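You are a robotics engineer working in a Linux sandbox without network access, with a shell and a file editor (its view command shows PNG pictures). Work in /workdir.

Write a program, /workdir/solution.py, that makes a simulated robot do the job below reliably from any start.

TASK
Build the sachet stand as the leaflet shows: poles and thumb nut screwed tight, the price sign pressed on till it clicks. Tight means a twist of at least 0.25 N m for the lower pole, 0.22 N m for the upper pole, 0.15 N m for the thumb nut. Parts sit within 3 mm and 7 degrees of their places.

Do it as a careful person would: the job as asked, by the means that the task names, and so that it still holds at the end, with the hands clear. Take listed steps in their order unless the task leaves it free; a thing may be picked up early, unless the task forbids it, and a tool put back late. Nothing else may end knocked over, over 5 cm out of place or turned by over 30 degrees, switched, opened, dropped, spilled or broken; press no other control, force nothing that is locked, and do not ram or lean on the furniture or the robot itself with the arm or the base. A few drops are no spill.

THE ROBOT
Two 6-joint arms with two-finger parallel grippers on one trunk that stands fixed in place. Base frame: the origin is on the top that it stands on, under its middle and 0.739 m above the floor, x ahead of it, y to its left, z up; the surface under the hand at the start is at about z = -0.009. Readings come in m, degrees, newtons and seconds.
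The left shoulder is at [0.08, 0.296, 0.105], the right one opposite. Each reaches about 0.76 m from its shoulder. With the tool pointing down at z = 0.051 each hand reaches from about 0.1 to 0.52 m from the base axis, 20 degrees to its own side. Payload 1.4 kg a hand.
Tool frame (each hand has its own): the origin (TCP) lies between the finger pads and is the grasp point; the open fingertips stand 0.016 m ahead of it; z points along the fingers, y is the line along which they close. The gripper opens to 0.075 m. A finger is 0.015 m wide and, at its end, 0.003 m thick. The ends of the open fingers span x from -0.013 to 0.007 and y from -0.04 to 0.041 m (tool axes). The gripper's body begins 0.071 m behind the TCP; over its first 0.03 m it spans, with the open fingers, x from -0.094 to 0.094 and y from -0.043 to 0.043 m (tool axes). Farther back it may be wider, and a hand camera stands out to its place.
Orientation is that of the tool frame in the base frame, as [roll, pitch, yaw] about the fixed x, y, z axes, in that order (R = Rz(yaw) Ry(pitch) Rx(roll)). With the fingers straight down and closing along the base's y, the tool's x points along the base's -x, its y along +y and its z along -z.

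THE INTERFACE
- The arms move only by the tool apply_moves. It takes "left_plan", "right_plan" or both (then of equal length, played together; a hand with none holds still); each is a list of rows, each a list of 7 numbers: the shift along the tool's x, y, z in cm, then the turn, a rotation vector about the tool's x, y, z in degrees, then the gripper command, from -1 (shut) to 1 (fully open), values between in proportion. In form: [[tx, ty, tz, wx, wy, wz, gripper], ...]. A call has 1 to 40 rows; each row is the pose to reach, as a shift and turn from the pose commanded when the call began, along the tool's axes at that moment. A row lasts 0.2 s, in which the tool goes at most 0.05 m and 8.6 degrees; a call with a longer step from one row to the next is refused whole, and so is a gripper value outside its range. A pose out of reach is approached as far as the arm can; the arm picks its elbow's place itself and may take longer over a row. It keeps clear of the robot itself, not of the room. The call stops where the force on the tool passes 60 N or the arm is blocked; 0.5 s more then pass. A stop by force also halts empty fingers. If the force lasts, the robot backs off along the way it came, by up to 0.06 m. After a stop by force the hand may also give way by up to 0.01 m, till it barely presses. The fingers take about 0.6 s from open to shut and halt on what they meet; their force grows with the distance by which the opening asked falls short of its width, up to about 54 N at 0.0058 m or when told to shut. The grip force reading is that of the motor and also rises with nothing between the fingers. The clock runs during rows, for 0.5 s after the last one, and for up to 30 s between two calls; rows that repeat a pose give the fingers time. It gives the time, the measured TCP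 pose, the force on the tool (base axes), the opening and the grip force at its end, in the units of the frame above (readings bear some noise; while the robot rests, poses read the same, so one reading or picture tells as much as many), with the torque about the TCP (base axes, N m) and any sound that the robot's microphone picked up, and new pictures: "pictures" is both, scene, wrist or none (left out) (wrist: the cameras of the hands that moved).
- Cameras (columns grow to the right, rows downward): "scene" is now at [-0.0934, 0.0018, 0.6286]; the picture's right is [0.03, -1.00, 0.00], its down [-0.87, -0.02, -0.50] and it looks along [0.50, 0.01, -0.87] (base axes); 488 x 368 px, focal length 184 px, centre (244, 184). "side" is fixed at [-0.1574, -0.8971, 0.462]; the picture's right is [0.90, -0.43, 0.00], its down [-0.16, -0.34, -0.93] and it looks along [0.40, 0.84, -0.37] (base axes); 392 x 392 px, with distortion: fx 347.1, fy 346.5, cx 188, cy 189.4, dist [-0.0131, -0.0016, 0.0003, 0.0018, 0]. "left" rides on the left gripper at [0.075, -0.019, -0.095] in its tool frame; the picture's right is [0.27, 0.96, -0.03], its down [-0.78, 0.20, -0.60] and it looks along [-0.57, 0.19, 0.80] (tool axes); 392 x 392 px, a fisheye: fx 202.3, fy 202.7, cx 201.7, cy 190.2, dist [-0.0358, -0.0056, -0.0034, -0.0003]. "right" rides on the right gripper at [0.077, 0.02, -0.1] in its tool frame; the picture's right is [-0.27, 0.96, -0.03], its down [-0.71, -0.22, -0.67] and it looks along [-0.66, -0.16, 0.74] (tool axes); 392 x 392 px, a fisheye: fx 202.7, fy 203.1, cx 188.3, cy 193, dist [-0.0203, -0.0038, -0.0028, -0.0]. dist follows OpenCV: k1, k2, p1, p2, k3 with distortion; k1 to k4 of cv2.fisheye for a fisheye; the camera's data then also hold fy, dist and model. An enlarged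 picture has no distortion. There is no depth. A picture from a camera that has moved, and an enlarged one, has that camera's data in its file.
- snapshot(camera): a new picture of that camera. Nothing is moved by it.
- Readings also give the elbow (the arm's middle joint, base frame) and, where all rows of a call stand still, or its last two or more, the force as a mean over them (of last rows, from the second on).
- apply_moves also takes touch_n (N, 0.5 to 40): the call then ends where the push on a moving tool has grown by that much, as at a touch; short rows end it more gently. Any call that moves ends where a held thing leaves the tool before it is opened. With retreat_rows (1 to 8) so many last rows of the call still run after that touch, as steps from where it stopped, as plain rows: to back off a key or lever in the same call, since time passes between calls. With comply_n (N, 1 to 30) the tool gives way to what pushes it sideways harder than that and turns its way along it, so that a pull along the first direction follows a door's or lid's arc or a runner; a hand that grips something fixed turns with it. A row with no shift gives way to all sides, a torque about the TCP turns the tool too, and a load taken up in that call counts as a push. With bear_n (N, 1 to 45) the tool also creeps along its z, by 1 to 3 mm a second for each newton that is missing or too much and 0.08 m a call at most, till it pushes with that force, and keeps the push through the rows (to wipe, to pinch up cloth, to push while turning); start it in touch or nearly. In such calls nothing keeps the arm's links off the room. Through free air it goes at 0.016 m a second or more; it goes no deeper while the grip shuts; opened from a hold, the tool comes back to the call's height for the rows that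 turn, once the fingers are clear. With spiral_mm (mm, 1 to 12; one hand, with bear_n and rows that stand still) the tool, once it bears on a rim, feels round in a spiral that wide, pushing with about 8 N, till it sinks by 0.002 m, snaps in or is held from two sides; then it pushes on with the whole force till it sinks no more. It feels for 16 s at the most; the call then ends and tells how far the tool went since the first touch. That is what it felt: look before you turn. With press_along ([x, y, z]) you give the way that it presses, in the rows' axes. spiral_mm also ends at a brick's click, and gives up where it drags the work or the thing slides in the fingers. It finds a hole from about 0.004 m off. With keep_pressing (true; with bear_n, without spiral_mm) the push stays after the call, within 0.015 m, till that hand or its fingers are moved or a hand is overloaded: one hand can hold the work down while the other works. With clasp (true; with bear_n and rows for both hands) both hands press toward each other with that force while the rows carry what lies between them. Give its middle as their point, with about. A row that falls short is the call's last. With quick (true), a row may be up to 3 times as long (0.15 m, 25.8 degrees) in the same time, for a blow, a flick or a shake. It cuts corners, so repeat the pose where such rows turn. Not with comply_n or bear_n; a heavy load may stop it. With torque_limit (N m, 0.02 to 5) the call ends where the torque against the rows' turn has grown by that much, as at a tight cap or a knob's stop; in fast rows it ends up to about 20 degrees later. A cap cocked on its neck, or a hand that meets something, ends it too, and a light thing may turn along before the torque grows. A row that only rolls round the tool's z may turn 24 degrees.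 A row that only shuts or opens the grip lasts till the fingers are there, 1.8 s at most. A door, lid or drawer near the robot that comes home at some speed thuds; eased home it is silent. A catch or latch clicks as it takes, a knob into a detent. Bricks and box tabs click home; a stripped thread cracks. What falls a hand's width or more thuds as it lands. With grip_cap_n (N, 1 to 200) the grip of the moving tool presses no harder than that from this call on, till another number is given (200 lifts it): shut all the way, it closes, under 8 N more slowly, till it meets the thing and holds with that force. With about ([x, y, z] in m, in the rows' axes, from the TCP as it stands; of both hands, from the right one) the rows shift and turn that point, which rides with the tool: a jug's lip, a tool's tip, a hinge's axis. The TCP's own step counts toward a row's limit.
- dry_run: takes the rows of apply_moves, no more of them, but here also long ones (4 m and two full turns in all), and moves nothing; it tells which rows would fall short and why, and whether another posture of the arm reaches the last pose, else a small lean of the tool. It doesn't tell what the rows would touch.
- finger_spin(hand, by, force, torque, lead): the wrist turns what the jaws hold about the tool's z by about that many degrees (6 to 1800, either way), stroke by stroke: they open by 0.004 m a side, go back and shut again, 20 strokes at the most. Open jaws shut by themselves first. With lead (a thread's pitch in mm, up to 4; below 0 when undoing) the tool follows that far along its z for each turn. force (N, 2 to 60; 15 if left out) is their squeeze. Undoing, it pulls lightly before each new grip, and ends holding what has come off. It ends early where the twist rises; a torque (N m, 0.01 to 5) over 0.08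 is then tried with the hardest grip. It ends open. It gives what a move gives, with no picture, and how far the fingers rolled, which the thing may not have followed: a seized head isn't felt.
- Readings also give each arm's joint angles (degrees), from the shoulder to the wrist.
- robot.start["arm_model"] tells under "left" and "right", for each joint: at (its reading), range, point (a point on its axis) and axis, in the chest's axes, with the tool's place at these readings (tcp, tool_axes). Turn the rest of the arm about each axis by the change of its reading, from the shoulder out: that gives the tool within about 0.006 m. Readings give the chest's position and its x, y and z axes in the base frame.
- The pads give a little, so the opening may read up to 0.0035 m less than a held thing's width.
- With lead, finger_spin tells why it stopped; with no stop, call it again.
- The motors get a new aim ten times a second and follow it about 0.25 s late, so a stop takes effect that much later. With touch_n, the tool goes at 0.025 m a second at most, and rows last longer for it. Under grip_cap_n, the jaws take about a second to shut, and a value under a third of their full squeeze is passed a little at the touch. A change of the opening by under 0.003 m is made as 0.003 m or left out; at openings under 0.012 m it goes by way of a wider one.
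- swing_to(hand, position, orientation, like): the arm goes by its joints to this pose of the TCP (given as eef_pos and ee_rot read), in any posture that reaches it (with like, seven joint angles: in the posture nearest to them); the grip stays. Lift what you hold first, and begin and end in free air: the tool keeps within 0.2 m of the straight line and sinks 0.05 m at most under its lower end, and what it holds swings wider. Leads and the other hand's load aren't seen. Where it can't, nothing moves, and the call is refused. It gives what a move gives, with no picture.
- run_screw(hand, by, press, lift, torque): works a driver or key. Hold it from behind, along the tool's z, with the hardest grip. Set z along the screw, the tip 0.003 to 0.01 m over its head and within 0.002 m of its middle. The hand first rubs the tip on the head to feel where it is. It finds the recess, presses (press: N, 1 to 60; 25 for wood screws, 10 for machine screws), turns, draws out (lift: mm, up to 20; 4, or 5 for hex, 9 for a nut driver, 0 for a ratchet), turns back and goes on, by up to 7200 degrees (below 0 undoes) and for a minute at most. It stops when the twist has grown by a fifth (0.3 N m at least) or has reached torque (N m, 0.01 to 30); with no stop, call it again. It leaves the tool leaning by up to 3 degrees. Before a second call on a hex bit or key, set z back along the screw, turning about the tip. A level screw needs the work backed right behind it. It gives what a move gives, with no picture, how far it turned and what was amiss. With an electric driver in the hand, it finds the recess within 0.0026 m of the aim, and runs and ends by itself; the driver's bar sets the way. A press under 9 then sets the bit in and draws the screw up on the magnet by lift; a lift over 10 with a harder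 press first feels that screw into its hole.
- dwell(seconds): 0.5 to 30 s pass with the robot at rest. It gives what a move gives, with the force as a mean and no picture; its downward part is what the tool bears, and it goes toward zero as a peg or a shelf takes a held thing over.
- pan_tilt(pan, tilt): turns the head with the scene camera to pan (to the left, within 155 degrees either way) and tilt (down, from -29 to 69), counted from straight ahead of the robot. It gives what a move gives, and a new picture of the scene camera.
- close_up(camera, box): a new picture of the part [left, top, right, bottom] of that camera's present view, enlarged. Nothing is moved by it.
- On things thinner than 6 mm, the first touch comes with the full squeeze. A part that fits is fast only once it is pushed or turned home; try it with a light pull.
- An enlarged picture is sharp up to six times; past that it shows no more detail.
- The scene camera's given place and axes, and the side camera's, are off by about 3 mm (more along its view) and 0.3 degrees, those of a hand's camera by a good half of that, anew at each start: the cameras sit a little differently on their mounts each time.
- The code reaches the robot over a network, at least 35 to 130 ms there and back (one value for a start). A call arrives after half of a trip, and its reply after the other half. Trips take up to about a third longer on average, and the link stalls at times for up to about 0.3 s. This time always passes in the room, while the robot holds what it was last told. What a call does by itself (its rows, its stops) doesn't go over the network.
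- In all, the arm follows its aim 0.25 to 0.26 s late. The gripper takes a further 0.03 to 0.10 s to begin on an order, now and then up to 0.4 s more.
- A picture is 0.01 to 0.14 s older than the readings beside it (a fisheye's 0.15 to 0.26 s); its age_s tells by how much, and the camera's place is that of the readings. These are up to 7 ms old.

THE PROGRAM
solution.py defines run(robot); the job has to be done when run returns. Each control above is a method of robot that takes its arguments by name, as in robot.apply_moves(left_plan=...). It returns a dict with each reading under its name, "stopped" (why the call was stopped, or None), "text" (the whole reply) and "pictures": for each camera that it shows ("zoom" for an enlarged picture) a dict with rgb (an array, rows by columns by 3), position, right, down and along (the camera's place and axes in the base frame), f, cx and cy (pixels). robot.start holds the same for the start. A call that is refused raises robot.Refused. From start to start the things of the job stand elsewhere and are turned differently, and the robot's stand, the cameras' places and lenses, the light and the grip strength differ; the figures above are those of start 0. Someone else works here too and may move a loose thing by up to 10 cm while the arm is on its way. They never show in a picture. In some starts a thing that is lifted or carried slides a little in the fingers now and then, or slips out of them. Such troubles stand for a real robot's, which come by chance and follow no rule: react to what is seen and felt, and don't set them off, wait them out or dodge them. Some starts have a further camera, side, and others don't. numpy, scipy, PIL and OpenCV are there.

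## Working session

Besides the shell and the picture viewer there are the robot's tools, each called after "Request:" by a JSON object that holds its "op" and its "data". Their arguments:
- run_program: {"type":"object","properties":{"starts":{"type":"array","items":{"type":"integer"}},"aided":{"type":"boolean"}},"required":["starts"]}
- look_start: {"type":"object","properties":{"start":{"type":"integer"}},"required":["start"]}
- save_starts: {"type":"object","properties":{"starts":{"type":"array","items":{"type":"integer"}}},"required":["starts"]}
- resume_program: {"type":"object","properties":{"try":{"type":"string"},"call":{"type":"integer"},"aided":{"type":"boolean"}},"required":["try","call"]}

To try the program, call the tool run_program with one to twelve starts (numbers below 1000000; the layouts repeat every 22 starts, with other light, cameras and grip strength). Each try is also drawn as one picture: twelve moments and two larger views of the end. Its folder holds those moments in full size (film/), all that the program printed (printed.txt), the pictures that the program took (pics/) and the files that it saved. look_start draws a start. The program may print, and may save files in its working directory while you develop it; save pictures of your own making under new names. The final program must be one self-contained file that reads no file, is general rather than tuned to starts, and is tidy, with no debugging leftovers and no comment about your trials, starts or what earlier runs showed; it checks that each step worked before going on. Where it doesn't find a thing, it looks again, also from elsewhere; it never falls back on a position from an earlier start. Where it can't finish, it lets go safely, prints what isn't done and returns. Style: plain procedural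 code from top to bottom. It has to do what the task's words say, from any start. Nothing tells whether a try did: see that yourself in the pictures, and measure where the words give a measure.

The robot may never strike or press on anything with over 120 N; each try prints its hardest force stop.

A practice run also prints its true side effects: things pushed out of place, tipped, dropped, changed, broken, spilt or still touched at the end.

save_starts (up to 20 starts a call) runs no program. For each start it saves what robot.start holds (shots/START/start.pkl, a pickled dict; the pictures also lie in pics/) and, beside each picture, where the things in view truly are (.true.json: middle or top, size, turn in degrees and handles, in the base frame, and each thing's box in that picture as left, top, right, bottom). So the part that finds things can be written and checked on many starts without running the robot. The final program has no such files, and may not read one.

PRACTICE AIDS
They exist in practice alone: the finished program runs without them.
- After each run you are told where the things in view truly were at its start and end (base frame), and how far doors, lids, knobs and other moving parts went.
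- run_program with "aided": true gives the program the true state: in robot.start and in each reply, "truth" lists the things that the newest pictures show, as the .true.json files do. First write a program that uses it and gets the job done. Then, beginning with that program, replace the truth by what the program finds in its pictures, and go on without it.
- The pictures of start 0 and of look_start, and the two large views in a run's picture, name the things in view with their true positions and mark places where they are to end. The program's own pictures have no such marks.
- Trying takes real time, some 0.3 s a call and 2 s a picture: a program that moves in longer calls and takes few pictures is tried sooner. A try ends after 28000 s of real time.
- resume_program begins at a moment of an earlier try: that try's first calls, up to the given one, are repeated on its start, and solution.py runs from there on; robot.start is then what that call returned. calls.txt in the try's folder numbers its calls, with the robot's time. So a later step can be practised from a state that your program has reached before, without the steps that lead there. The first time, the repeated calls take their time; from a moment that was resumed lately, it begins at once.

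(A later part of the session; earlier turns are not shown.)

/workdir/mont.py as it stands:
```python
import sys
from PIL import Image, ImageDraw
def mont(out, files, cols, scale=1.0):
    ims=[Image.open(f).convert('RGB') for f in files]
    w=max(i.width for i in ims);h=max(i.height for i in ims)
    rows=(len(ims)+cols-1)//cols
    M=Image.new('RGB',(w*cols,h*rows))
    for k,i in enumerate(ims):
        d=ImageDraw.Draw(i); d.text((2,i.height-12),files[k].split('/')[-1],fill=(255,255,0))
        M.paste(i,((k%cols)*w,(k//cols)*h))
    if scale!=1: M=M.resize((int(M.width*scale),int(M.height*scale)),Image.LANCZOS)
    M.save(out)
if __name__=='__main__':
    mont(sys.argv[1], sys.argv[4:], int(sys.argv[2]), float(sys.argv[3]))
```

```bash
cd /workdir && cat src/g_handling.py
```

```text
# ---------------------------------------------------------------- handling

HELD = spread((2, 0.3, 2), (1, 5, 1))
TILTS = (-40, -30, -15, 0, 20, 40)


def trace(arm, tools, rest=1, **options):
    """Lead the tool through these true poses, one a row, after the fingers have got to their opening."""
    path = joints_for(arm.base.pose, np.array(tools))
    if np.isnan(path).any():
        return False
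    sense, arm.sense = arm.sense, np.clip(arm.sense + (path[-1] - true_joints(arm, arm.q)) / 0.3, -1, 1)
    path, arm.sense = [read_joints(arm, q) for q in path], sense
    return follow(arm, [arm.q] * (arm.grip != arm.gripped) + path, rest, **options)


def glide(arm, goal, stride=0.008, rest=1, **options):
    """Move the tool in a straight line to a true pose."""
    start = where(arm)
    step = gap(start, goal)
    count = int(max(norm(step[:3]) / stride, norm(step[3:]) / (4 * DEG))) + 1
    return trace(arm, [nudged(start, step * k / count) for k in range(1, count + 1)], rest, **options)


def settle(arm, goal, tolerance):
    """Correct what friction has left of the way to the goal. False if the tool stays far off."""
    for _ in range(2):
        if norm(gap(where(arm), goal)[:3]) > tolerance:
            glide(arm, goal)
    return norm(gap(where(arm), goal)[:3]) < 3 * tolerance


def set_opening(arm, width):
    arm.grip = float(np.clip(2 * width / 0.075 - 1, -1, 1))


def work_fingers(arm, width, **options):
    set_opening(arm, width)
    send(arm, [arm.aim] * 2, **options)


def pinch(x, z, azimuth, tilt, depth):
    """Tool pose in a part's frame: the fingers close across the point (x, 0, z), which lies depth beyond the TCP (mm)."""
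    return shift(x * MM, 0, z * MM) @ turn("z", azimuth) @ turn("y", 180 - tilt) @ shift(0, 0, -depth * MM)


def low_pinch(x, azimuth, tilt, depth, gap_mm):
    """A pinch whose fingertips stay so far above the part's underside."""
    return pinch(x, gap_mm + (16 - depth) * np.cos(tilt * DEG) + 7 * abs(np.sin(tilt * DEG)), azimuth, tilt, depth)


def rate(arm, tools, spared, opening, *others):
    """Scores for tool poses, each with its others, by their distance to joint stops and obstacles; below 0 won't do."""
    q = joints_for(arm.base.pose, np.array([tools, *others]))
    margin = joint_margin(q - W.x[arm.offset]).min(0)
    for barred in arm.barred:
        margin[np.abs(q - barred).max(2).min(0) < 9] = 0
    score, able = np.full(len(tools), -1.0), np.flatnonzero(margin > 2.5)
    if len(able):
        room, floor, own = (value.reshape(len(q), -1).min(0) for value in
                            clearance(arm, q[:, able].reshape(-1, 6), obstacles(arm, spared, True), opening, loaded=False))
        ease = np.minimum(margin[able], 12) / 12 + 1 - np.abs(q[0, able, 4:]).sum(1) / 250
        space = np.minimum(np.minimum(room, own * 0.6), 0.015) / 0.005
        score[able] = np.where(floor > 0, space + np.where(space > 0.1, ease, 0.9), -1)
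    return score


def all_round(grasps):
    return (turn("z", np.arange(0, 360, 15))[:, None] @ np.array(grasps)).reshape(-1, 4, 4)


def hook_grasps(lean):
    """Pinches of the nub and of the bar of a hook that stands, or has tipped over by this angle."""
    tilts = -lean * np.array([0.54, 0.6]) if lean else (-45, -25, 0, 25, 45)
    nubs = [pinch(66.75 * size(), (17.8 + 3.75 * abs(np.tan(tilt * DEG))) * size() + 0.9, 90 * side, tilt * side, 16)
            for side in (-1, 1) for tilt in tilts]
    if lean:
        flank = up(8.9 * MM * size()) @ turn("x", -lean)
        return np.array(nubs + [flank @ low_pinch(x, azimuth, tilt, 14.5, -2.5)
                                for x in (30, 48) for azimuth in (0, 180) for tilt in (-40, -20, 0, 20, 40, 55)])
    bars = np.array([low_pinch(x, azimuth, tilt, 8, 3) for x in (16, 25, 37, 50) for azimuth in (0, 180) for tilt in TILTS])
    head = [(np.eye(4), KINDS["hook"].solids[0], size())]
    return np.r_[nubs, bars[(distance_to(head, carry(bars, FINGER_BEADS[:, :3])) - FINGER_BEADS[:, 3]).min(1) > 3 * MM]]


def grasps_of(part):
    """Every way to take the part off the table as it lies."""
    lean = quarters(tilt_of(part, where(part)))
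    if part.name == "hook":
        return hook_grasps(lean)
    if part.name.endswith("pole"):
        above = [pinch(0, 58, 0, tilt, 8) for tilt in ((0, 15, 30) if part.name == "lower pole" else (35,))]
        aslant = [pinch(2 * np.sign(tilt), 56, 0, tilt, 11) for tilt in (-60, -55, -50, 55, 60, 63)]
        across = [pinch(0, z, 0, side + tilt, 11.5) for z in (25, 45) for side in (-90, 90) for tilt in (-30, -10, 10, 30)]
        return all_round(above + aslant + across)
    height = part.kind.height / MM
    if lean == 90:
        return all_round([pinch(0, height / 2, 0, side + tilt, 11) for side in (-90, 90) for tilt in TILTS])
    return inverse(tipped(part, lean)) @ all_round([low_pinch(0, 0, tilt, 11, max(1.5, height - 15)) for tilt in TILTS])


def width_of(part):
    """The width that the fingers take, by the part's latest grasp."""
    if part.name == "hook":
        return np.abs(part.grasp[:3, 1]) @ [6.5, 7.5, 17.8] * MM * size()
    return 2 * part.kind.solids[0].half[0] * size()


def span(part):
    """How wide the fingers open for the part."""
    return min(0.075, width_of(part) + 0.018)


def standoff(part, poses, tools, distance):
    """Tool poses so far short of a grasp: back along the fingers for a standing pole or a fallen hook, else straight up."""
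    level = poses[..., 2:3, 2:3] > 0.5
    backward = level if part.name.endswith("pole") else ~level & (part.name == "hook")
    return np.where(backward, tools @ up(-1.4 * distance), up(distance) @ tools)


def rate_grasps(arm, part, poses, grasps):
    """Scores, poses by grasps, for taking the part where it would lie. A hook's small nub is the second choice."""
    poses = np.reshape(poses, (-1, 1, 4, 4))
    tools = poses @ grasps
    slope, steepest = np.abs(tools[..., 2, 1]), 0.5 if part.awry else 0.3 if part.name.endswith("pole") else 0.1
    score, level = np.full(slope.shape, -1.0), (slope < steepest) & (tools[..., 2, 2] < -0.35)
    before, after = standoff(part, poses, tools, 0.05), up(0.035) @ tools
    score[level] = rate(arm, tools[level], [part], span(part), before[level], after[level])
    by_nub = (part.name == "hook") * (poses[..., 2, 2] > 0.995) * np.abs(grasps[:, 0, 1])
    return score * (1 - slope) * (1 - 0.6 * by_nub)


def free_places(part, count):
    """Poses on bare table, between the arms, where there is room for the part."""
    spots = W.random.uniform([0.15, max(-0.32, W.border + 0.05), 0], [0.42, 0.32, 0], (20 * count, 3))
    room = distance_to(things([part]) + MAST, carry(where(W.table), spots + [0, 0, 0.005])) - part.kind.radius
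    spots = spots[np.argsort(-np.minimum(room, 0.02), kind="stable")[:count]]
    return np.array([where(W.table) @ shift(*spot) @ turn("z", W.random.uniform(0, 360)) for spot in spots])


def best_transfer(part, pose, places, worth):
    """The best way to move the part from a pose to each of the places, as (score, arm, grasp, place), best first."""
    options, grasps = [], grasps_of(part)
    for arm in W.arms:
        here = rate_grasps(arm, part, pose, grasps)[0]
        some = [k for k in np.argsort(-here - W.random.uniform(0, 1, len(here)))[:16] if here[k] > 0]
        if some:
            there = np.minimum(rate_grasps(arm, part, places, grasps[some]), worth[:, None])
            score = np.minimum(there, here[some] + there / 10 - 0.1)
            options += [(row.max(), arm, grasps[some[row.argmax()]], place) for row, place in zip(score, places) if row.max() > 0]
    return sorted(options, key=lambda option: -option[0])


def plan_transfer(part, arm, finals):
    """The first move of those that bring the part upright to where the arm can take it by one of the final grasps."""
    lean, goals = quarters(tilt_of(part, where(part))), free_places(part, 200)
    short = 0 if part.name.endswith("pole") else 12 if part.name == "hook" or lean == 180 else 25
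    worth = np.maximum(rate_grasps(arm, part, goals @ tipped(part, 0), finals[::1 + len(finals) // 9]).max(1), 2.1 * bool(lean))
    goals, worth = goals[worth > 2] @ tipped(part, lean - np.sign(lean) * (90 - short)), worth[worth > 2]
    options = best_transfer(part, where(part), goals, worth)[:1]
    if options and options[0][0] > 3.3:
        return options[0]
    halts = free_places(part, 60) @ tipped(part, lean)
    for score, mover, grasp, place in best_transfer(part, where(part), halts, np.full(len(halts), 9))[:30]:
        if options and max(option[0] for option in options) >= min(score - 1, 3.2):
            break
        options += [(min(score, onward[0]) - 1, mover, grasp, place) for onward in best_transfer(part, place, goals, worth)[:1]]
    return max(options, key=lambda option: option[0], default=None)


def go_to(arm, tool):
    """Travel to a true pose; one that can't be got to is barred from then on."""
    q = joints_for(arm.base.pose, tool)
    if joint_margin(q) < -8:
        return False
    if not travel(arm, q):
        arm.barred.append(q)
        return False
    return True


def by_stud(arm, part):
    """Whether a pole has slid through the fingers so far that they have shut on its stud."""
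    return part.name.endswith("pole") and 3 * MM < arm.opening < 14 * MM


def holds(arm, part):
    return part.parent is arm and (0.8 * width_of(part) - 3.5 * MM < arm.opening < width_of(part) + 2 * MM or by_stud(arm, part))


def slid(part):
    """Whether the held part has moved so far in the fingers that it has to be taken anew."""
    off = gap(np.eye(4), part.pose @ part.grasp)
    return norm(off[:3]) > 5 * MM or part.pose[:3, 2] @ part.grasp[2, :3] < np.cos(9 * DEG)


def check_grip(arm, part):
    """See how the part sits in the fingers, where it may have slid. False if it has left them."""
    if not holds(arm, part):
        work_fingers(arm, span(part))
        return lose(part)
    if by_stud(arm, part) and not slid(part):
        hold = 90 * MM if arm.opening > 9 * MM else part.kind.height - 5 * MM
        part.pose = part.pose @ up(inverse(part.pose)[2, 3] - hold * size())
        loosen(part, 3 * HELD)
    loosen(part, HELD / 5)
    if not look(arm.camera, part, draws=4):
        look(arm.camera, part, 3 * HELD, 30)
    return True


def let_go(arm, part):
    """Take the load off the arm, then open the fingers: first a little, so that they steady the part, then wide."""
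    send(arm, [read_pose(W.reply, arm.name)] * 2)
    work_fingers(arm, max(width_of(part) + 4 * MM, 0.0125))
    work_fingers(arm, span(part))


def pick(arm, part, grasp):
    """Take the part off the table by this grasp and lift it."""
    part.grasp, part.rest = grasp, resting(part, where(part))
    set_opening(arm, span(part))
    if not go_to(arm, standoff(part, where(part), where(part) @ grasp, 0.05)):
        return False
    seen = look(arm.camera, part, draws=6)
    if seen is not False:
        nearer = glide(arm, standoff(part, where(part), where(part) @ grasp, 0.02), rest=2)
        seen = look(arm.camera, part, draws=2) if nearer else None
    if not seen:
        arm.barred.append(true_joints(arm, arm.q))
        return seen is False and refute(part)
    if part.name == "lower pole" and not confirm_stud(arm.camera, part):
        return False
    if not glide(arm, where(part) @ grasp, 0.005) or not settle(arm, where(part) @ grasp, 1.2 * MM):
        arm.barred.append(true_joints(arm, arm.q))
        glide(arm, standoff(part, where(part), where(arm), 0.05), rest=2)
        return False
    work_fingers(arm, 0)
    attach(part, arm, spread((0.7, 0.8, 0.5), 0.8))
    off = gap(np.eye(4), part.pose @ grasp)
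    part.pose, part.play = nudged(np.eye(4), off * [1, 0, 1, 0, 1, 0]) @ inverse(grasp), HELD
    if abs(arm.opening + 1.5 * MM - width_of(part)) > 3.5 * MM:
        arm.barred.append(true_joints(arm, arm.q))
        work_fingers(arm, span(part))
    glide(arm, up(0.035) @ where(arm), rest=2)
    return check_grip(arm, part)


def set_down(arm, part, place):
    """Put the held part on the table at this pose and take the hand away."""
    if not go_to(arm, up(0.03) @ place @ inverse(part.pose)) or not check_grip(arm, part):
        return False
    look(W.scene, part)
    glide(arm, up(0.005) @ place @ inverse(part.pose))
    glide(arm, up(-0.002) @ place @ inverse(part.pose), 0.002, free=False)
    lean = tilt_of(part, place)
    place = shift(*(where(part) - place)[:2, 3], 0) @ place @ inverse(tipped(part, lean)) @ tipped(part, quarters(lean))
    let_go(arm, part)
    reset(part, W.table, inverse(where(W.table)) @ place, spread((2, 2, 0.2), (0.1, 0.1, 3)))
    part.play, part.awry = LYING, False
    glide(arm, standoff(part, place, where(arm), 0.05), rest=2)
    return not 5 < abs(lean) < 45 and look(arm.camera, part, draws=6) or lose(part)


def put_away(arm):
    """Set down whatever the arm holds, the way it lay, on any bare spot that the arm can get to."""
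    for part in W.parts:
        for _ in range(6):
            if part.parent is arm and check_grip(arm, part):
                places = free_places(part, 150) @ part.rest
                place = places[rate_grasps(arm, part, places, part.grasp[None]).argmax()]
                if allowed(arm, place @ part.grasp):
                    set_down(arm, part, place)
    return not any(part.parent is arm for part in W.parts)


def loose_parts():
    return [part for part in W.parts if part.found and part.parent is W.table and part.name != "foot"]


def recheck(poses):
    """Look whether the loose parts near these poses, and the tall one, are still where they were; search for one that isn't."""
    for part in loose_parts():
        before = where(part)
        near = part.name == "upper pole" or min(norm((before - pose)[:2, 3]) for pose in poses) < 0.13
        if near and in_sight(W.scene, part) > 0.7 and look(W.scene, part, draws=2) is False and not part.faint:
            lose(part)
            part.faint = search(part) and norm((where(part) - before)[:3, 3]) < 0.01
            return False
    return True


def carry_out(part, arm, grasp, place):
    """Pick the part up by a grasp, and set it down at the place if there is one. False if the robot won't go there."""
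    dbg('PLAN', part.name, arm.name, grasp[2, 2].round(2), place is not None and np.r_[place[:3, 3], place[2, 2]])
    poses = [where(part)] + [place] * (place is not None)
    able = park(other_arm(arm)) and all(allowed(arm, standoff(part, T, T @ grasp, z)) for T in poses for z in (0, 0.05))
    if able and recheck(poses) and pick(arm, part, grasp) and place is not None:
        set_down(arm, part, place)
    return able


def make_room(part):
    """Move the nearest loose part that may be in the way to another spot."""
    def away(poses):
        return norm(poses[..., :2, 3] - place_of(part, where(part))[:2], axis=-1)

    for other in sorted(loose_parts(), key=lambda other: away(where(other))):
        if other is not part and away(where(other)) < 0.19:
            places = free_places(other, 100) @ tipped(other, quarters(tilt_of(other, where(other))))
            for plan in best_transfer(other, where(other), places, 9 * (away(places) > 0.22))[:1]:
                carry_out(other, *plan[1:])
                return


def fingertips_at(part, opening):
    """Tool poses of any lean whose fingertips, so far open, lie low across the part's long axis or round a hook's nub."""
    azimuth, tilt, roll, along = W.random.uniform([0, 115, 0, -0.7], [360, 180, 360, 0.7], (6000, 4)).T
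    tools, pose, hook = turn("z", azimuth) @ turn("y", tilt) @ turn("z", roll), scaled(where(part)), part.name == "hook"
    body, axis = part.kind.solids[hook], np.eye(3)[0 if hook else 2]
    aims, heights = carry(pose, body.middle + np.outer(along, body.half * axis)), carry(pose, body.corners)[:, 2]
    aims[:, 2] = heights.min() + 3 * MM
    askew = np.abs(tools[:, :3, 1] @ pose[:3, :3] @ axis) * bool(opening) > 0.5
    if hook and tilt_of(part, pose) ** 2 < 100:
        aims[askew], askew = carry(pose, np.array([[66.75, 0, 19]]) * MM), False
    tips = carry(tools, np.array([(x * MM, side * (opening / 2 + 3 * MM), 0.016) for x in (-6, 7) for side in (-1, 1)]))
    tools[:, :3, 3] = aims - np.c_[0.012 * tools[:, :2, 2], tips[..., 2].min(1)]
    return tools[(np.abs(tools[:, 2, 1]) * opening < np.ptp(heights) / 5) > askew]


def open_ways(part):
    """Directions and lengths by which a low part can slide unhindered, each with the score for grasping it there."""
    corners = carry(scaled(where(part)), part.kind.corners)
    if np.ptp(corners[:, 2]) > 0.065:
        return
    points = np.r_[corners, (corners + corners.mean(0)) / 2]
    for way, length in itertools.product(ring(1, 0, 12)[1:], (0.06, 0.12)):
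        room = distance_to(things([part]) + MAST, points + np.linspace(0, way * length, 13)[:, None]).min(1)
        if room.min() > min(room[0] - 1 * MM, 4 * MM):
            place = shift(*way * (length - 0.01)) @ where(part)
            worth = max(rate_grasps(arm, part, place, grasps_of(part)).max() for arm in W.arms)
            if worth > 1:
                yield way, length, worth


def plan_shifts(part):
    """Ways to tow or push a low part to where it can be grasped, as (score, arm, opening, tool, shift), best first."""
    plans = []
    for way, length, worth in open_ways(part):
        for arm, opening in itertools.product(W.arms, (span(part), 0)):
            tools, move = fingertips_at(part, opening), shift(*way * length)
            back = W.random.uniform(0.008, part.kind.radius + 0.02, len(tools)) * (opening == 0)
            starts = tools - back[:, None, None] * (shift(*way) - np.eye(4))
            scores = np.minimum(rate(arm, starts, [], opening, starts @ up(-0.04)), rate(arm, tools, [part], opening, move @ starts))
            score = min(scores.max(), worth) * (1.3 - 5 * length)
            if score > 1:
                plans.append((2 * score if opening else score, arm, opening, starts[(scores - 20 * back).argmax()], move))
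    return sorted(plans, key=lambda plan: -plan[0])


def dislodge(part):
    """Slide a part that can't be grasped where it lies onto open table: pinched askew, or else pushed by the shut fingers."""
    for _, arm, opening, tool, way in plan_shifts(part)[:6]:
        dbg('PLAN push', part.name, arm.name, way[:2, 3], opening, tool[:3, 2], where(part)[:3, 3])
        hold = inverse(where(part)) @ tool
        set_opening(arm, opening)
        if park(other_arm(arm)) and allowed(arm, tool) and go_to(arm, tool @ up(-0.04)):
            if look(arm.camera, part, draws=6) is not False:
                glide(arm, where(part) @ hold, 0.005)
                settle(arm, where(part) @ hold, 1.5 * MM)
                work_fingers(arm, 0, grip_cap_n=6)
                if arm.opening >= min(opening, 2 * MM):
                    glide(arm, way @ where(part) @ hold, 0.004, free=False)
                work_fingers(arm, opening, grip_cap_n=200)
                glide(arm, where(arm) @ up(-0.04))
            return lose(part)
    return False


def fetch(arm, part, finals):
    """Get the part into the arm's hand by one of the final grasps, after moving it about on the table if need be."""
    if part.parent is arm and check_grip(arm, part) and not slid(part):
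        return True
    balked = 0
    for _ in range(40):
        if not all(map(put_away, W.arms)) or not (part.found or search(part)):
            return False
        if not part.sure and not examine(part):
            continue
        scores = rate_grasps(arm, part, where(part), finals)[0] - 9 * (where(part)[2, 2] < 0.5)
        plan = None if scores.max() > 2.2 else plan_transfer(part, arm, finals)
        if scores.max() > max(0, plan[0] if plan else 0):
            plan = scores.max(), arm, finals[scores.argmax()], None
        if plan and plan[0] > (balked < 3) and carry_out(part, *plan[1:]):
            if plan[3] is None and part.parent is arm and not slid(part):
                return True
        else:
            dbg('PLAN', part.name, 'none', plan and plan[0], balked)
            balked += 1
            if balked > 20:
                return refute(part)
            if balked % 3 == 0:
                (dislodge if balked % 9 else make_room)(part)
    return False
```

```bash
cd /workdir && ./dv 048_start239 0 903 'PLAN|STEP|SEARCH|OPTION' 200 | tail -60
```

```text
[11] OPTION hook .86 [.21 .28 0.] -14 [0. 0. 1.] False True
[11] OPTION hook .86 [.34 -.22 -0.] 100 [0. 0. 1.] False True
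[11] OPTION hook .85 [.14 .18 0.] 14 [0. 0. 1.] False True
[11] OPTION hook .84 [.4 .43 0.] 111 [0. 0. 1.] False True
[11] OPTION collar .81 [.09 -.08 0.] 10 [0. 0. 1.] False True
[11] OPTION cover .77 [.21 -.2 0.] -14 [0. 0. 1.] False True
[11] OPTION nut .74 [.45 .14 0.] 12 [0. 0. 1.] False True
[11] OPTION hook .71 [.49 .23 0.] 90 [0. 0. 1.] False True
[11] OPTION hub .7 [.14 .07 0.] -20 [0. 0. 1.] False True
[11] OPTION sign .64 [.4 .29 0.] -12 [0. 0. 1.] False True
[11] OPTION upper pole .8 [.39 -.09 0.] 12 [0. 0. 1.] False True
[11] OPTION foot .59 [.35 .06 0.] 0 [0. 0. 1.] False True
[11] OPTION lower pole .59 [.44 .33 .01] -80 [-1. 0. 0.] False True
[60] SEARCH hook
[70] OPTION hook .19 [.53 0. .01] 22 [-.04 1. 0.] False False
[70] OPTION hook .18 [.52 -0. .01] 16 [-.04 -1. 0.] False False
[70] OPTION hook .12 [.45 .13 0.] 122 [0. 0. 1.] False False
[70] OPTION hook .06 [.46 .2 .01] -91 [-.04 1. 0.] False False
[70] OPTION hook .04 [.47 .08 .01] 101 [-.04 -1. 0.] False False
[80] OPTION hook .19 [.53 0. .01] 23 [-.04 1. 0.] False False
[80] OPTION hook .18 [.52 -0. .01] 17 [-.04 -1. 0.] False False
[80] OPTION hook .06 [.46 .2 .01] -89 [-.04 1. 0.] False False
[80] OPTION hook .04 [.47 .08 .01] 100 [-.04 -1. 0.] False False
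[82] OPTION hook .72 [.14 .38 0.] -95 [0. 0. 1.] False True
[91] PLAN collar left -.98 False
[133] STEP collar True
[135] PLAN lower pole left -.45 [.28 -.08 -.01 1.]
[159] PLAN lower pole left -.98 False
[392] STEP lower pole True
[392] PLAN upper pole left -.82 False
[516] STEP upper pole True
[516] PLAN hub left -.74 False
[555] STEP hub True
[555] PLAN hook left -.81 False
[603] STEP 1 True
[603] PLAN hook left -1.0 [.24 -.11 -.01 1.]
[625] PLAN hook left -.81 False
[691] STEP 2 True
[691] PLAN hook right -.94 [.17 -.1 -.01 1.]
[717] PLAN hook left -.81 False
[769] STEP 3 True
[769] PLAN hook left -.81 False
[820] STEP 4 True
[820] PLAN hook left -.97 [.28 .31 -.01 1.]
[841] PLAN hook left -.81 False
[890] STEP 5 True
[892] OPTION hook .68 [.14 .38 0.] -95 [0. 0. 1.] False True
[892] PLAN hook none None 0
[892] PLAN hook none None 1
[892] PLAN hook none None 2
[892] PLAN push hook left [.03 .05] .02535112450178012 [-.59 -.16 -.79] [.14 .38 -.01]
[893] PLAN push hook left [.05 .03] .02535112450178012 [-.45 -.19 -.87] [.14 .38 -.01]
[894] PLAN push hook left [0. .12] .02535112450178012 [-.72 -.17 -.67] [.14 .38 -.01]
[903] SEARCH hook
```

```bash
cd /workdir && ./dv 048_start239 888 903 '' 220; ls runs/048_start239/ | grep -E '^(fit_0(89|90|92)|ck_)' | tail -30; ls runs/048_start239/pics | tail -5; sed -n 890,904p runs/048_start239/calls.txt | cut -c1-300
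```

```text
[888] fit left hub sup .51 sh .48 sur 15 mm [-.1 -.2 1.] deg [.6 -.4 -2.2]
[889] fit left hook sup .66 sh .76 sur 3 mm [.2 .1 .3] deg [-2.1 -.8 .3]
[890] fit scene hook sup .87 sh .41 sur 4 mm [.4 .5 0.] deg [-.2 1.3 -.8]
[890] STEP 5 True
[891] mv l 19} t 1687.5 [.315,.4581,.2303] F [-.2,-.3,1.7] M [.03,-.01,.03] w .0251 .0
[891] MISS .6 3
[892] fit left hook sup .65 sh 1.00 sur 7 mm [-.7 .1 .6] deg [.1 .5 .3]
[892] MARK hook .68 [.14 .38 0.] False .65
[892] fit left hook sup .41 sh 1.00 sur 14 mm [6.5 -5.4 -6.3] deg [.4 .3 -.6]
[892] MARK hook .44 [.14 .32 0.] False .41
[892] fit left hook sup .29 sh 1.00 sur 3 mm [.5 -.2 .3] deg [.1 .2 -.1]
[892] MARK hook .29 [.12 .32 .01] False .29
[892] fit left hook sup .27 sh 1.00 sur 116 mm [-.7 3.1 4.8] deg [.1 1.2 -1.]
[892] MARK hook .27 [.15 .31 .01] False .27
[892] fit left hook sup .28 sh 1.00 sur 1 mm [-.4 -.3 -.4] deg [-.1 -.4 .3]
[892] MARK hook .28 [.15 .38 .01] False .28
[892] fit left hook sup .26 sh 1.00 sur 1 mm [-.4 0. -.1] deg [0. .2 -.1]
[892] MARK hook .26 [.14 .38 .01] False .26
[892] fit left hook sup .65 sh 1.00 sur 7 mm [-.4 -.2 .4] deg [.1 .4 .5]
[892] OPTION hook .68 [.14 .38 0.] -95 [0. 0. 1.] False True
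[892] PLAN hook none None 0
[892] PLAN hook none None 1
[892] PLAN hook none None 2
[892] PLAN push hook left [.03 .05] .02535112450178012 [-.59 -.16 -.79] [.14 .38 -.01]
[893] DRY left hand would fall short: row 6 (row 6: the arm would meet the robot's body; short by .042 m and 17.0 degrees; no clear posture reaches the last pose from here; it does with the tool turned by [-6.0,14.0,2.0]
[893] PLAN push hook left [.05 .03] .02535112450178012 [-.45 -.19 -.87] [.14 .38 -.01]
[894] DRY left hand would fall short: row 5,6 (row 5: the arm would meet the robot's body; short by .009 m and 3.0 degrees; no clear posture reaches the last pose from here; it does with the tool turned by [-7.0,13.0,1.0
[894] PLAN push hook left [0. .12] .02535112450178012 [-.72 -.17 -.67] [.14 .38 -.01]
[896] mv l 29} t 1704.0 [.1641,.32,.0441] F [-.1,.4,2.1] M [-.04,.05,.02] w .0251 .0
[896] MISS .5 3
[897] fit left hook sup .65 sh .63 sur 3 mm [.2 .7 -.7] deg [.3 .2 -.4]
[898] mv l 9} t 1706.6 [.1376,.3141,.021] F [2.7,.9,2.3] M [.02,-.26,.0] w .0251 .0
[899] mv l 2} t 1707.6 [.1374,.3136,.0204] F [2.2,1.6,1.1] M [.02,-.28,.04] w .0251 .1
[900] mv l 2,'grip_cap_n': 6} t 1709.8 [.1367,.3138,.0182] F [1.0,.3,.2] M [-.06,.02,.01] w .0 27.4
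[901] mv l 2,'grip_cap_n': 200} t 1711.0 [.1352,.3159,.021] F [2.0,1.8,4.1] M [.06,-.51,.23] w .0248 .1
[902] mv l 7} t 1713.0 [.1672,.3229,.0462] F [-2.0,.3,-.2] M [.0,-.03,.02] w .0251 .0
[903] SEARCH hook
ck_0691.pkl
ck_0769.pkl
ck_0820.pkl
ck_0890.pkl
ck_0935.pkl
ck_0969.pkl
ck_1003.pkl
ck_1202.pkl
ck_1298.pkl
fit_0890_369.jpg
fit_0892_370.jpg
fit_0892_371.jpg
fit_0892_372.jpg
fit_0892_373.jpg
fit_0892_374.jpg
fit_0892_375.jpg
fit_0892_376.jpg
fit_0897_377.jpg
fit_0925_378.jpg
fit_0925_379.jpg
fit_0925_380.jpg
fit_0925_381.jpg
fit_0925_382.jpg
fit_0925_383.jpg
fit_0925_384.jpg
fit_0925_385.jpg
fit_0925_386.jpg
fit_0925_387.jpg
fit_0925_388.jpg
fit_0925_389.jpg
997_zoom.png
998_zoom.json
998_zoom.png
999_zoom.json
999_zoom.png
890 1682.8 s close_up
891 1687.5 s apply_moves
892 1687.6 s close_up
893 1697.4 s dry_run
894 1697.5 s dry_run
895 1697.6 s dry_run
896 1704.0 s apply_moves
897 1704.1 s close_up
898 1706.6 s apply_moves
899 1707.6 s apply_moves
900 1709.8 s apply_moves
901 1711.0 s apply_moves
902 1713.0 s apply_moves
903 1713.1 s snapshot
904 1718.1 s apply_moves
```

```bash
cd /workdir && cat src/f_motion.py
```

```text
# ---------------------------------------------------------------- moving

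def beads(link, start, end, radius, count):
    return [(link, *point, radius) for point in np.linspace(start, end, count)]


def finger_beads():
    """Spheres (x, y, z, radius) that cover one finger, row by row from its tip."""
    rows = [(13, -3, 2, 3), (8, -8, 3, 3), (2, -13, 4, 3.2), (-6, -19, 4, 4),
            (-16, -26, 4, 5.5), (-28, -35, 4, 7.5), (-44, -50, 4, 10), (-60, -72, 5, 11)]
    return np.array([(x, radius * 0.7 - 0.6, z, radius) for z, back, count, radius in rows
                     for x in np.linspace(7 - radius, back, count)]) * MM


FINGER_BEADS = finger_beads()
ARM_BEADS = np.array(
    beads(1, (0, 0, 70), (0, 0, 264), 55, 5) + beads(2, (30, 0, 45), (245, 0, 60), 52, 6)
    + beads(3, (0, 0, -40), (0, 0, -74), 44, 2) + beads(3, (35, 0, -70), (60, 0, -70), 40, 2)
    + beads(5, (-44, 0, -170), (-44, 0, -105), 35, 4) + beads(5, (0, 0, -125), (60, 0, -118), 16, 4)
    + beads(5, (88, -18, -110), (88, 18, -110), 23, 2) + beads(5, (-88, -33, -68), (-88, 33, -68), 12, 4)
    + [bead for x in (-81, -56, -30, -4) for bead in beads(5, (x, -31, -83), (x, 31, -83), 16, 4)])
OPEN_HAND = [(5, body) for body in hand_solids(75, 3)]
MAST = [(np.eye(4), disc(50, 0, 100), 1), (shift(0, 0, 0.1) @ turn("y", -14), disc(30, 0, 600), 1)]

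# The robot keeps these beads of the left arm (mirrored for the right one) out of its trunk and the arm's first two links.
OWN_BEADS = np.array(
    [(2, 120, 0, 60, 30), (2, 173, 0, 57, 28), (2, 234, 0, 20, 37), (2, 283, 0, 30, 44),
     (3, -12, 0, -78, 30), (3, 77, 0, -25, 35), (5, 83, -19, -113, 26), (5, 103, -15, -93, 7)]
    + [(5, x, side * y, z, radius) for side in (-1, 1) for x, y, z, radius in
       [(0, 56, -61, 19), (5, 45, -27, 16), (2, 41, 12, 16), (-36, 37, -29, 25), (-80, 50, -62, 26), (-50, 20, -66, 50)]])
TRUNK = [(shift(0.007, 0, 0), disc(32, 0, 70), 1), (MAST[1][0] @ shift(-0.007, 0, 0), disc(10, 0, 600), 1),
         *[(shift(0.061, y, 0), block((-29, 29), (-102, 102), (0, 51)), 1) for y in (-0.3, 0.3)]]
FIRST_LINKS = [[(np.eye(4), block((-34, 34), (-24, 24), (65, 147)), 1), (shift(0.018, 0, 0), disc(39, 90, 120), 1)],
               [(np.eye(4), block((-32, 32), (-12, 12), (-20, 300)), 1)]]


def parking(arm):
    """Joint angles that fold the arm out of the other's way."""
    return np.array([-12.0, -25, 85, 80, 0, 0])


def lookout(arm, choice):
    """Joint angles that leave the head a good view of the table; the two choices hide different spots."""
    return np.array([[-15.0 if arm.side > 0 else 0.0, 0, 60, 80, 0, 0], [12.0 * arm.side, -30, 85, 80, 0, 0]][choice])


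def things(spared):
    """What stands on and round the table, as (pose, body, growth)."""
    return [(where(W.table) @ T, body, 1) for T, body in W.scenery + W.clutter] + [
        (where(part), body, size()) for part in W.parts for body in part.kind.bodies
        if part.found and not any(part is other for other in spared)]


def obstacles(arm, spared, parked=False):
    """Everything that this arm must not touch; the other arm is taken where it is, or else as parked."""
    bodies = things([*spared] + [part for part in W.parts if part.parent is arm])
    other = other_arm(arm)
    links = link_poses(other.base.pose, parking(other) if parked else true_joints(other, other.q))
    return bodies + [(links[k], body, 1) for k, body in ARM_SOLIDS + OPEN_HAND]


def distance_to(bodies, points):
    """How far each point is from the nearest of the bodies; 0.2 m at the most."""
    flat = points.reshape(-1, 3).T.astype(np.float32, order="C")
    nearest, low, high = np.full(flat.shape[1], 0.2, np.float32), flat.min(1), flat.max(1)
    for T, body, growth in bodies:
        middle = T[:3, 3] + T[:3, :3] @ body.middle * growth
        if norm(middle - middle.clip(low, high)) < norm(body.half) + 0.12:
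            x, y, z = np.abs(np.float32(T[:3, :3].T) @ (flat - np.float32(middle)[:, None]))
            if body.turned:
                x, y = np.sqrt(x * x + y * y), 0
            x, y, z = (value - float(half * growth) for value, half in zip((x, y, z), body.half))
            outside = np.sqrt(np.maximum(x, 0) ** 2 + np.maximum(y, 0) ** 2 + np.maximum(z, 0) ** 2)
            nearest = np.minimum(nearest, outside + np.minimum(np.maximum(np.maximum(x, y), z), 0))
    return nearest.reshape(points.shape[:-1])


def own_room(arm, links, load):
    """For each set of link poses, how far the arm and the beads of its load are from where the robot would meet itself."""
    groups = [(k, OWN_BEADS[OWN_BEADS[:, 0] == k, 1:] * [1, arm.side, 1, 1] * MM) for k in (2, 3, 5)]
    groups += [(5, group + [0, 0, 0, 0.012]) for group in load]
    points = np.concatenate([carry(links[k], group[:, :3]) for k, group in groups], axis=1)
    room, wrist = distance_to(TRUNK, points), len(groups[0][1])
    for link, bodies in zip(links, FIRST_LINKS):
        room[:, wrist:] = np.minimum(room[:, wrist:], distance_to(bodies, carry(inverse(link), points[:, wrist:])))
    ahead_of_shoulder = (inverse(links[0]) @ links[4])[:, 0, 3] - 0.04
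    return np.minimum((room - np.concatenate([group[:, 3] for _, group in groups])).min(1), ahead_of_shoulder)


def clearance(arm, q, bodies, opening=None, loaded=True):
    """For each set of true joint angles, the least distance to the bodies, to the table and to the robot itself."""
    q = np.atleast_2d(q)
    links = link_poses(arm.base.pose, q)
    finger = FINGER_BEADS + [0, (arm.opening if opening is None else opening) / 2, 0, 0]
    load = [carry(scaled(part.pose), part.kind.corners[::max(3, len(part.kind.corners) // 24) | 1]) @ np.eye(3, 4)
            for part in W.parts if part.parent is arm and loaded]
    groups = [(k, ARM_BEADS[ARM_BEADS[:, 0] == k, 1:] * MM) for k in (1, 2, 3, 5)]
    groups.append((5, np.vstack([finger, finger * [1, -1, 1, 1], *load])))
    points = np.concatenate([carry(links[k], group[:, :3]) for k, group in groups], axis=1)
    radii = np.concatenate([group[:, 3] for _, group in groups])
    own = np.minimum(own_room(arm, links, load) + 5 * MM, own_room(arm, link_poses(arm.nominal, q - W.x[arm.offset]), []))
    return [(distance_to(bodies, points) - radii).min(1), (points[..., 2] - W.table.pose[2, 3] - radii).min(1), own]


def order(control, **arguments):
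    """Run one of the robot's controls and take in its readings."""
    W.reply = getattr(W.robot, control)(**arguments)
    for sound in re.findall(r"\b(click|snap|pop)\b", W.reply["text"].partition("heard")[2].partition("\n")[0]):
        W.clicked = sound != "pop"
    for arm in W.arms:
        note_joints(arm, joints_for(arm.nominal, read_pose(W.reply, arm.name)))
        arm.opening = W.reply[arm.name + "_grip_width"]
    return W.reply


def relax(arm):
    """Command the pose that the tool has got to, so that it presses on nothing and the command is known."""
    pose = read_pose(W.reply, arm.name)
    with contextlib.suppress(W.robot.Refused):
        order("swing_to", hand=arm.name, position=W.reply[arm.name + "_eef_pos"], orientation=W.reply[arm.name + "_ee_rot"])
    arm.aim = pose


def send(arm, aims, **options):
    """Command the tool through these poses, one a row where a row can go so far. False if the robot stopped on the way."""
    aims = list(aims)
    while aims:
        rows, row = [], np.zeros(6)
        while aims and len(rows) < 40 and norm(row[3:]) < 140 * DEG:
            step = gap(np.eye(4), inverse(arm.aim) @ aims[0]) - row
            excess = max(1, norm(step[:3]) / 0.045, norm(step[3:]) / (8 * DEG))
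            row, aims = row + step / excess, aims if excess > 1 else aims[1:]
            rows.append([*(row[:3] * 100).tolist(), *(row[3:] / DEG).tolist(), arm.grip])
        reply = order("apply_moves", **{arm.name + "_plan": rows}, **options)
        arm.aim, arm.gripped = arm.aim @ nudged(np.eye(4), row), arm.grip
        if reply["stopped"] or "out of reach" in reply["text"]:
            short = norm((read_pose(reply, arm.name) - arm.aim)[:3, 3]) > 0.02
            relax(arm)
            if reply["stopped"] or short:
                return False
    return True


def between(arm, start, end, stride, angle):
    """Joint angles from start (left out) to end, such that the tool goes so far (m, degrees) at most from one to the next."""
    tools = link_poses(arm.nominal, np.linspace(start, end, 13))[5]
    steps = np.array([gap(A, B) for A, B in zip(tools, tools[1:])])
    count = 12 * max(norm(steps[:, :3], axis=1).max() / stride, norm(steps[:, 3:], axis=1).max() / (angle * DEG))
    return np.linspace(start, end, int(max(count, np.abs(end - start).max() / (1.5 * angle))) + 2)[1:]


def friction(arm, q):
    """By how many degrees each joint trails its aim at q, going backward and going forward."""
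    reach = 0.79 * np.sin(q[1] * DEG) + 0.5 * np.sin((q[1] + q[2] - 14) * DEG)
    hand = 0.13 * np.sin((180 - q[1] - q[2] - q[3]) * DEG)
    band = [0.3, 0.3 + 0.9 * abs(reach + hand), 0.95, 0.5 + 5.5 * abs(hand), 0.62 + 0.7 * abs(np.sin(q[4] * DEG)), 0.52]
    return np.outer([-1, 1], band) - [0, 0.05, 0.15, 0, 0, 0] + arm.drag


def follow(arm, path, rest=1, free=True, **options):
    """Lead the motors along a path of joint angles, aiming as far ahead of it as their friction holds them back."""
    start = last = arm.q
    lead, sense, aims = joints_for(arm.nominal, arm.aim) - start, np.zeros(6), []
    for q in path:
        going, (back, forth) = np.abs(q - last) > 0.08, friction(arm, q)
        sense, last = np.where(going, np.sign(q - last), sense), np.where(going, q, last)
        lead = np.where(going, np.where(sense > 0, forth, back), lead)
        aims.append(np.clip(q + lead, *JOINT_RANGE))
    if not send(arm, link_poses(arm.nominal, np.array(aims + aims[-1:] * rest))[5], **options):
        return False
    short = np.clip(path[-1] - arm.q, -0.4, 0.4)
    if free and rest and not options and norm(W.reply[arm.name + "_contact_force"]) < 6:
        arm.drag = np.clip(arm.drag + np.array([sense < 0, sense > 0]) * short * 0.5, -0.7, 0.7)
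    return True


def raised(arm, q, rise, back=0):
    """Joint angles that lift the tool from q and draw it back along its fingers."""
    return joints_for(arm.nominal, shift(0, 0, rise) @ link_poses(arm.nominal, q)[5] @ shift(0, 0, -back))


def detours(arm, ways):
    """Ideas for leading one of these ways on by a stop: first straight up or back from their start, then at random."""
    start = ways[0][0]
    for way in (0.04, 0), (0, 0.06), (0.1, 0), (0.05, 0.09), (0.2, 0):
        yield ways[0], raised(arm, start, *way)
    while True:
        way = ways[W.random.integers(len(ways))]
        yield way, way[-1] - [0, 22, 0, 0, 0, 0]
        yield way, way[-1] * [1, 0, 0, 0, 0, 1] + W.random.uniform([0, -35, 55, 30, 0, 0], [0, 10, 110, 85, 0, 0])
        yield way, way[-1] + W.random.normal(0, [8, 8, 10, 15, 15, 25]) * W.random.uniform(0.3, 2)


def route(arm, goal):
    """Stops for the true joint angles on a way to the goal that keeps clear of everything, or None."""
    ends, bodies = np.array([true_joints(arm, arm.q), goal]), obstacles(arm, ())
    tight, places = np.array(clearance(arm, ends, bodies)) - 1.5 * MM, link_poses(arm.nominal, ends)[5][:, :3, 3]

    def clear(start, end):
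        path = between(arm, start, end, 0.02, 8)
        away = norm(link_poses(arm.nominal, path)[5][:, None, :3, 3] - places, axis=2)
        wanted = (np.minimum(tight[:, None], 12 * MM) + 0.15 * np.maximum(away - 0.04, 0)).min(2)
        wanted[2] = min(tight[2].min(), 15 * MM)
        return (clearance(arm, path, bodies) >= np.minimum(wanted, 22 * MM)).all()

    trees = [[[q]] for q in ends]
    ideas, stops = [detours(arm, tree) for tree in trees], list(ends) if clear(*ends) else None
    for side in [0, 1] * 300:
        if stops:
            break
        way, q = next(ideas[side])
        q = np.clip(q, *(JOINT_RANGE + [[3], [-3]] + W.x[arm.offset]))
        if not np.isnan(q).any() and clear(way[-1], q):
            trees[side].append(way + [q])
            nearest = sorted(trees[1 - side], key=lambda other: norm((other[-1] - q)[:5]))[:4]
            stops = next(((way + [q] + other[::-1])[::1 - 2 * side] for other in nearest if clear(q, other[-1])), None)
    for k in range(len(stops or ()) - 2, 0, -1):
        if clear(stops[k - 1], stops[k + 1]):
            del stops[k]
    return stops and stops[1:]


def travel(arm, goal, rest=3):
    """Bring the arm through free air to these true joint angles."""
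    stops = route(arm, goal)
    if stops is None:
        return False
    stops = [read_joints(arm, stop) for stop in stops]
    whole = follow(arm, np.vstack([between(arm, a, b, 0.032, 5) for a, b in zip([arm.q] + stops, stops)]), rest)
    short = np.abs(arm.q - stops[-1]).max()
    dbg('MISS', short.round(1), rest)
    if whole and short > 1.5:
        relax(arm)
    return whole and (short < 3 or norm(W.reply[arm.name + "_contact_force"]) < 6 and short < 6)


def park(arm):
    return np.abs(true_joints(arm, arm.q) - parking(arm)).max() < 3 or travel(arm, parking(arm), 0)


def allowed(arm, tool):
    """Whether the robot lets the tool go to a true pose near its own body; a pose that it refuses is barred from then on."""
    q = joints_for(arm.base.pose, tool)
    if min(clearance(arm, q, obstacles(arm, W.parts))[::2]) > 0.04:
        return True
    folded = read_joints(arm, q) + [-arm.side, -1, 2, 2, 0, 0]
    steps = [gap(np.eye(4), inverse(arm.aim) @ T) for T in link_poses(arm.nominal, np.linspace(arm.q, folded, 7))[5]]
    rows = [[*(step[:3] * 100).tolist(), *(step[3:] / DEG).tolist(), arm.grip] for step in steps[1:]]
    try:
        answer = W.robot.dry_run(**{arm.name + "_plan": rows})["text"]
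    except W.robot.Refused:
        return True
    if "last pose" in answer and "body" in answer:
        arm.barred.append(q)
        return False
    return True


def viewpoints(arm, places, worth, height):
    """Free postures with the tool above a height, best first, and which of the places the hand's camera faces from each."""
    q = W.random.uniform([-110, -20, 60, 20, -45, -110], [60, 40, 125, 85, 45, 110], (5000, 6)) * [arm.side, 1, 1, 1, 1, 1]
    tools = link_poses(arm.base.pose, q)[5]
    eyes = tools @ arm.camera.pose
    seen = carry(inverse(eyes), places)
    distance = norm(seen, axis=2)
    good = (seen[..., 2] > 0.7 * distance) & (seen[..., 1] < -0.05 * distance) & (distance < 0.42)
    keep = np.argsort(-worth(good, eyes) * (tools[:, 2, 3] > height), kind="stable")[:300]
    keep = keep[np.min(clearance(arm, q[keep], obstacles(arm, ())), axis=0) > 0.055]
    return q[keep], good[keep]


def calibrate(arm, views):
    """Look at the coloured parts from very different postures, which shows the errors of the arm and of its camera."""
    parts = [part for part in W.parts if part.found and part.kind.colour in PAINTS]
    places, done = np.array([where(part)[:3, 3] for part in parts]).reshape(-1, 3), [true_joints(arm, arm.q)]
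    q, good = viewpoints(arm, places, lambda good, _: np.minimum(good.sum(1), 4), 0.1)
    worth = np.minimum(good.sum(1), 4)
    for _ in range(min(3 * views, len(q))):
        best = np.argmax(worth * np.min([norm((q - other) * [1, 2, 1, 1, 1.5, 0.6], axis=1) for other in done], axis=0))
        worth[best] = 0
        if len(done) <= views and travel(arm, q[best]):
            done.append(q[best])
            distance = norm(places - where(arm.camera)[:3, 3], axis=1)
            for k in sorted(np.flatnonzero(good[best]), key=lambda k: (parts[k].name == "hook", distance[k]))[:4]:
                look(arm.camera, parts[k], draws=8 * (len(done) < 4))
```

```bash
cd /workdir && R=runs/048_start239; python3 mont.py tmp/m.png 3 1.0 $R/pics/892_zoom.png $R/fit_0892_376.jpg $R/pics/897_zoom.png $R/fit_0897_377.jpg $R/pics/925_zoom.png $R/pics/959_zoom.png; cat $R/printed.txt | head -5; ls $R | grep -v -E '^(fit|ck|scan)'
```

```text
s hook 59 1; s hook 902 1; x 6 935; s hook 935 1; x 6 969; s hook 969 1; x 6 1003; s hook 1003 1; s hook 1104 1; x 6 1202; s hook 1202 0; x 6 1298; x 6 1393; Not done: hook 6
Not done: cover
Not done: nut
Not done: sign
calls 1395 real s 3177
calls.txt
dbg.txt
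events.pkl
film
film.png
pics
printed.txt
solution.pyTraceback (most recent call last):
  File "/workdir/mont.py", line 14, in <module>
    mont(sys.argv[1], sys.argv[4:], int(sys.argv[2]), float(sys.argv[3]))
    ~~~~^^^^^^^^^^^^^^^^^^^^^^^^^^^^^^^^^^^^^^^^^^^^^^^^^^^^^^^^^^^^^^^^^
  File "/workdir/mont.py", line 4, in mont
    ims=[Image.open(f).convert('RGB') for f in files]
         ~~~~~~~~~~^^^
    fp = builtins.open(filename, "rb")
FileNotFoundError: [Errno 2] No such file or directory: 'runs/048_start239/pics/892_zoom.png'
```

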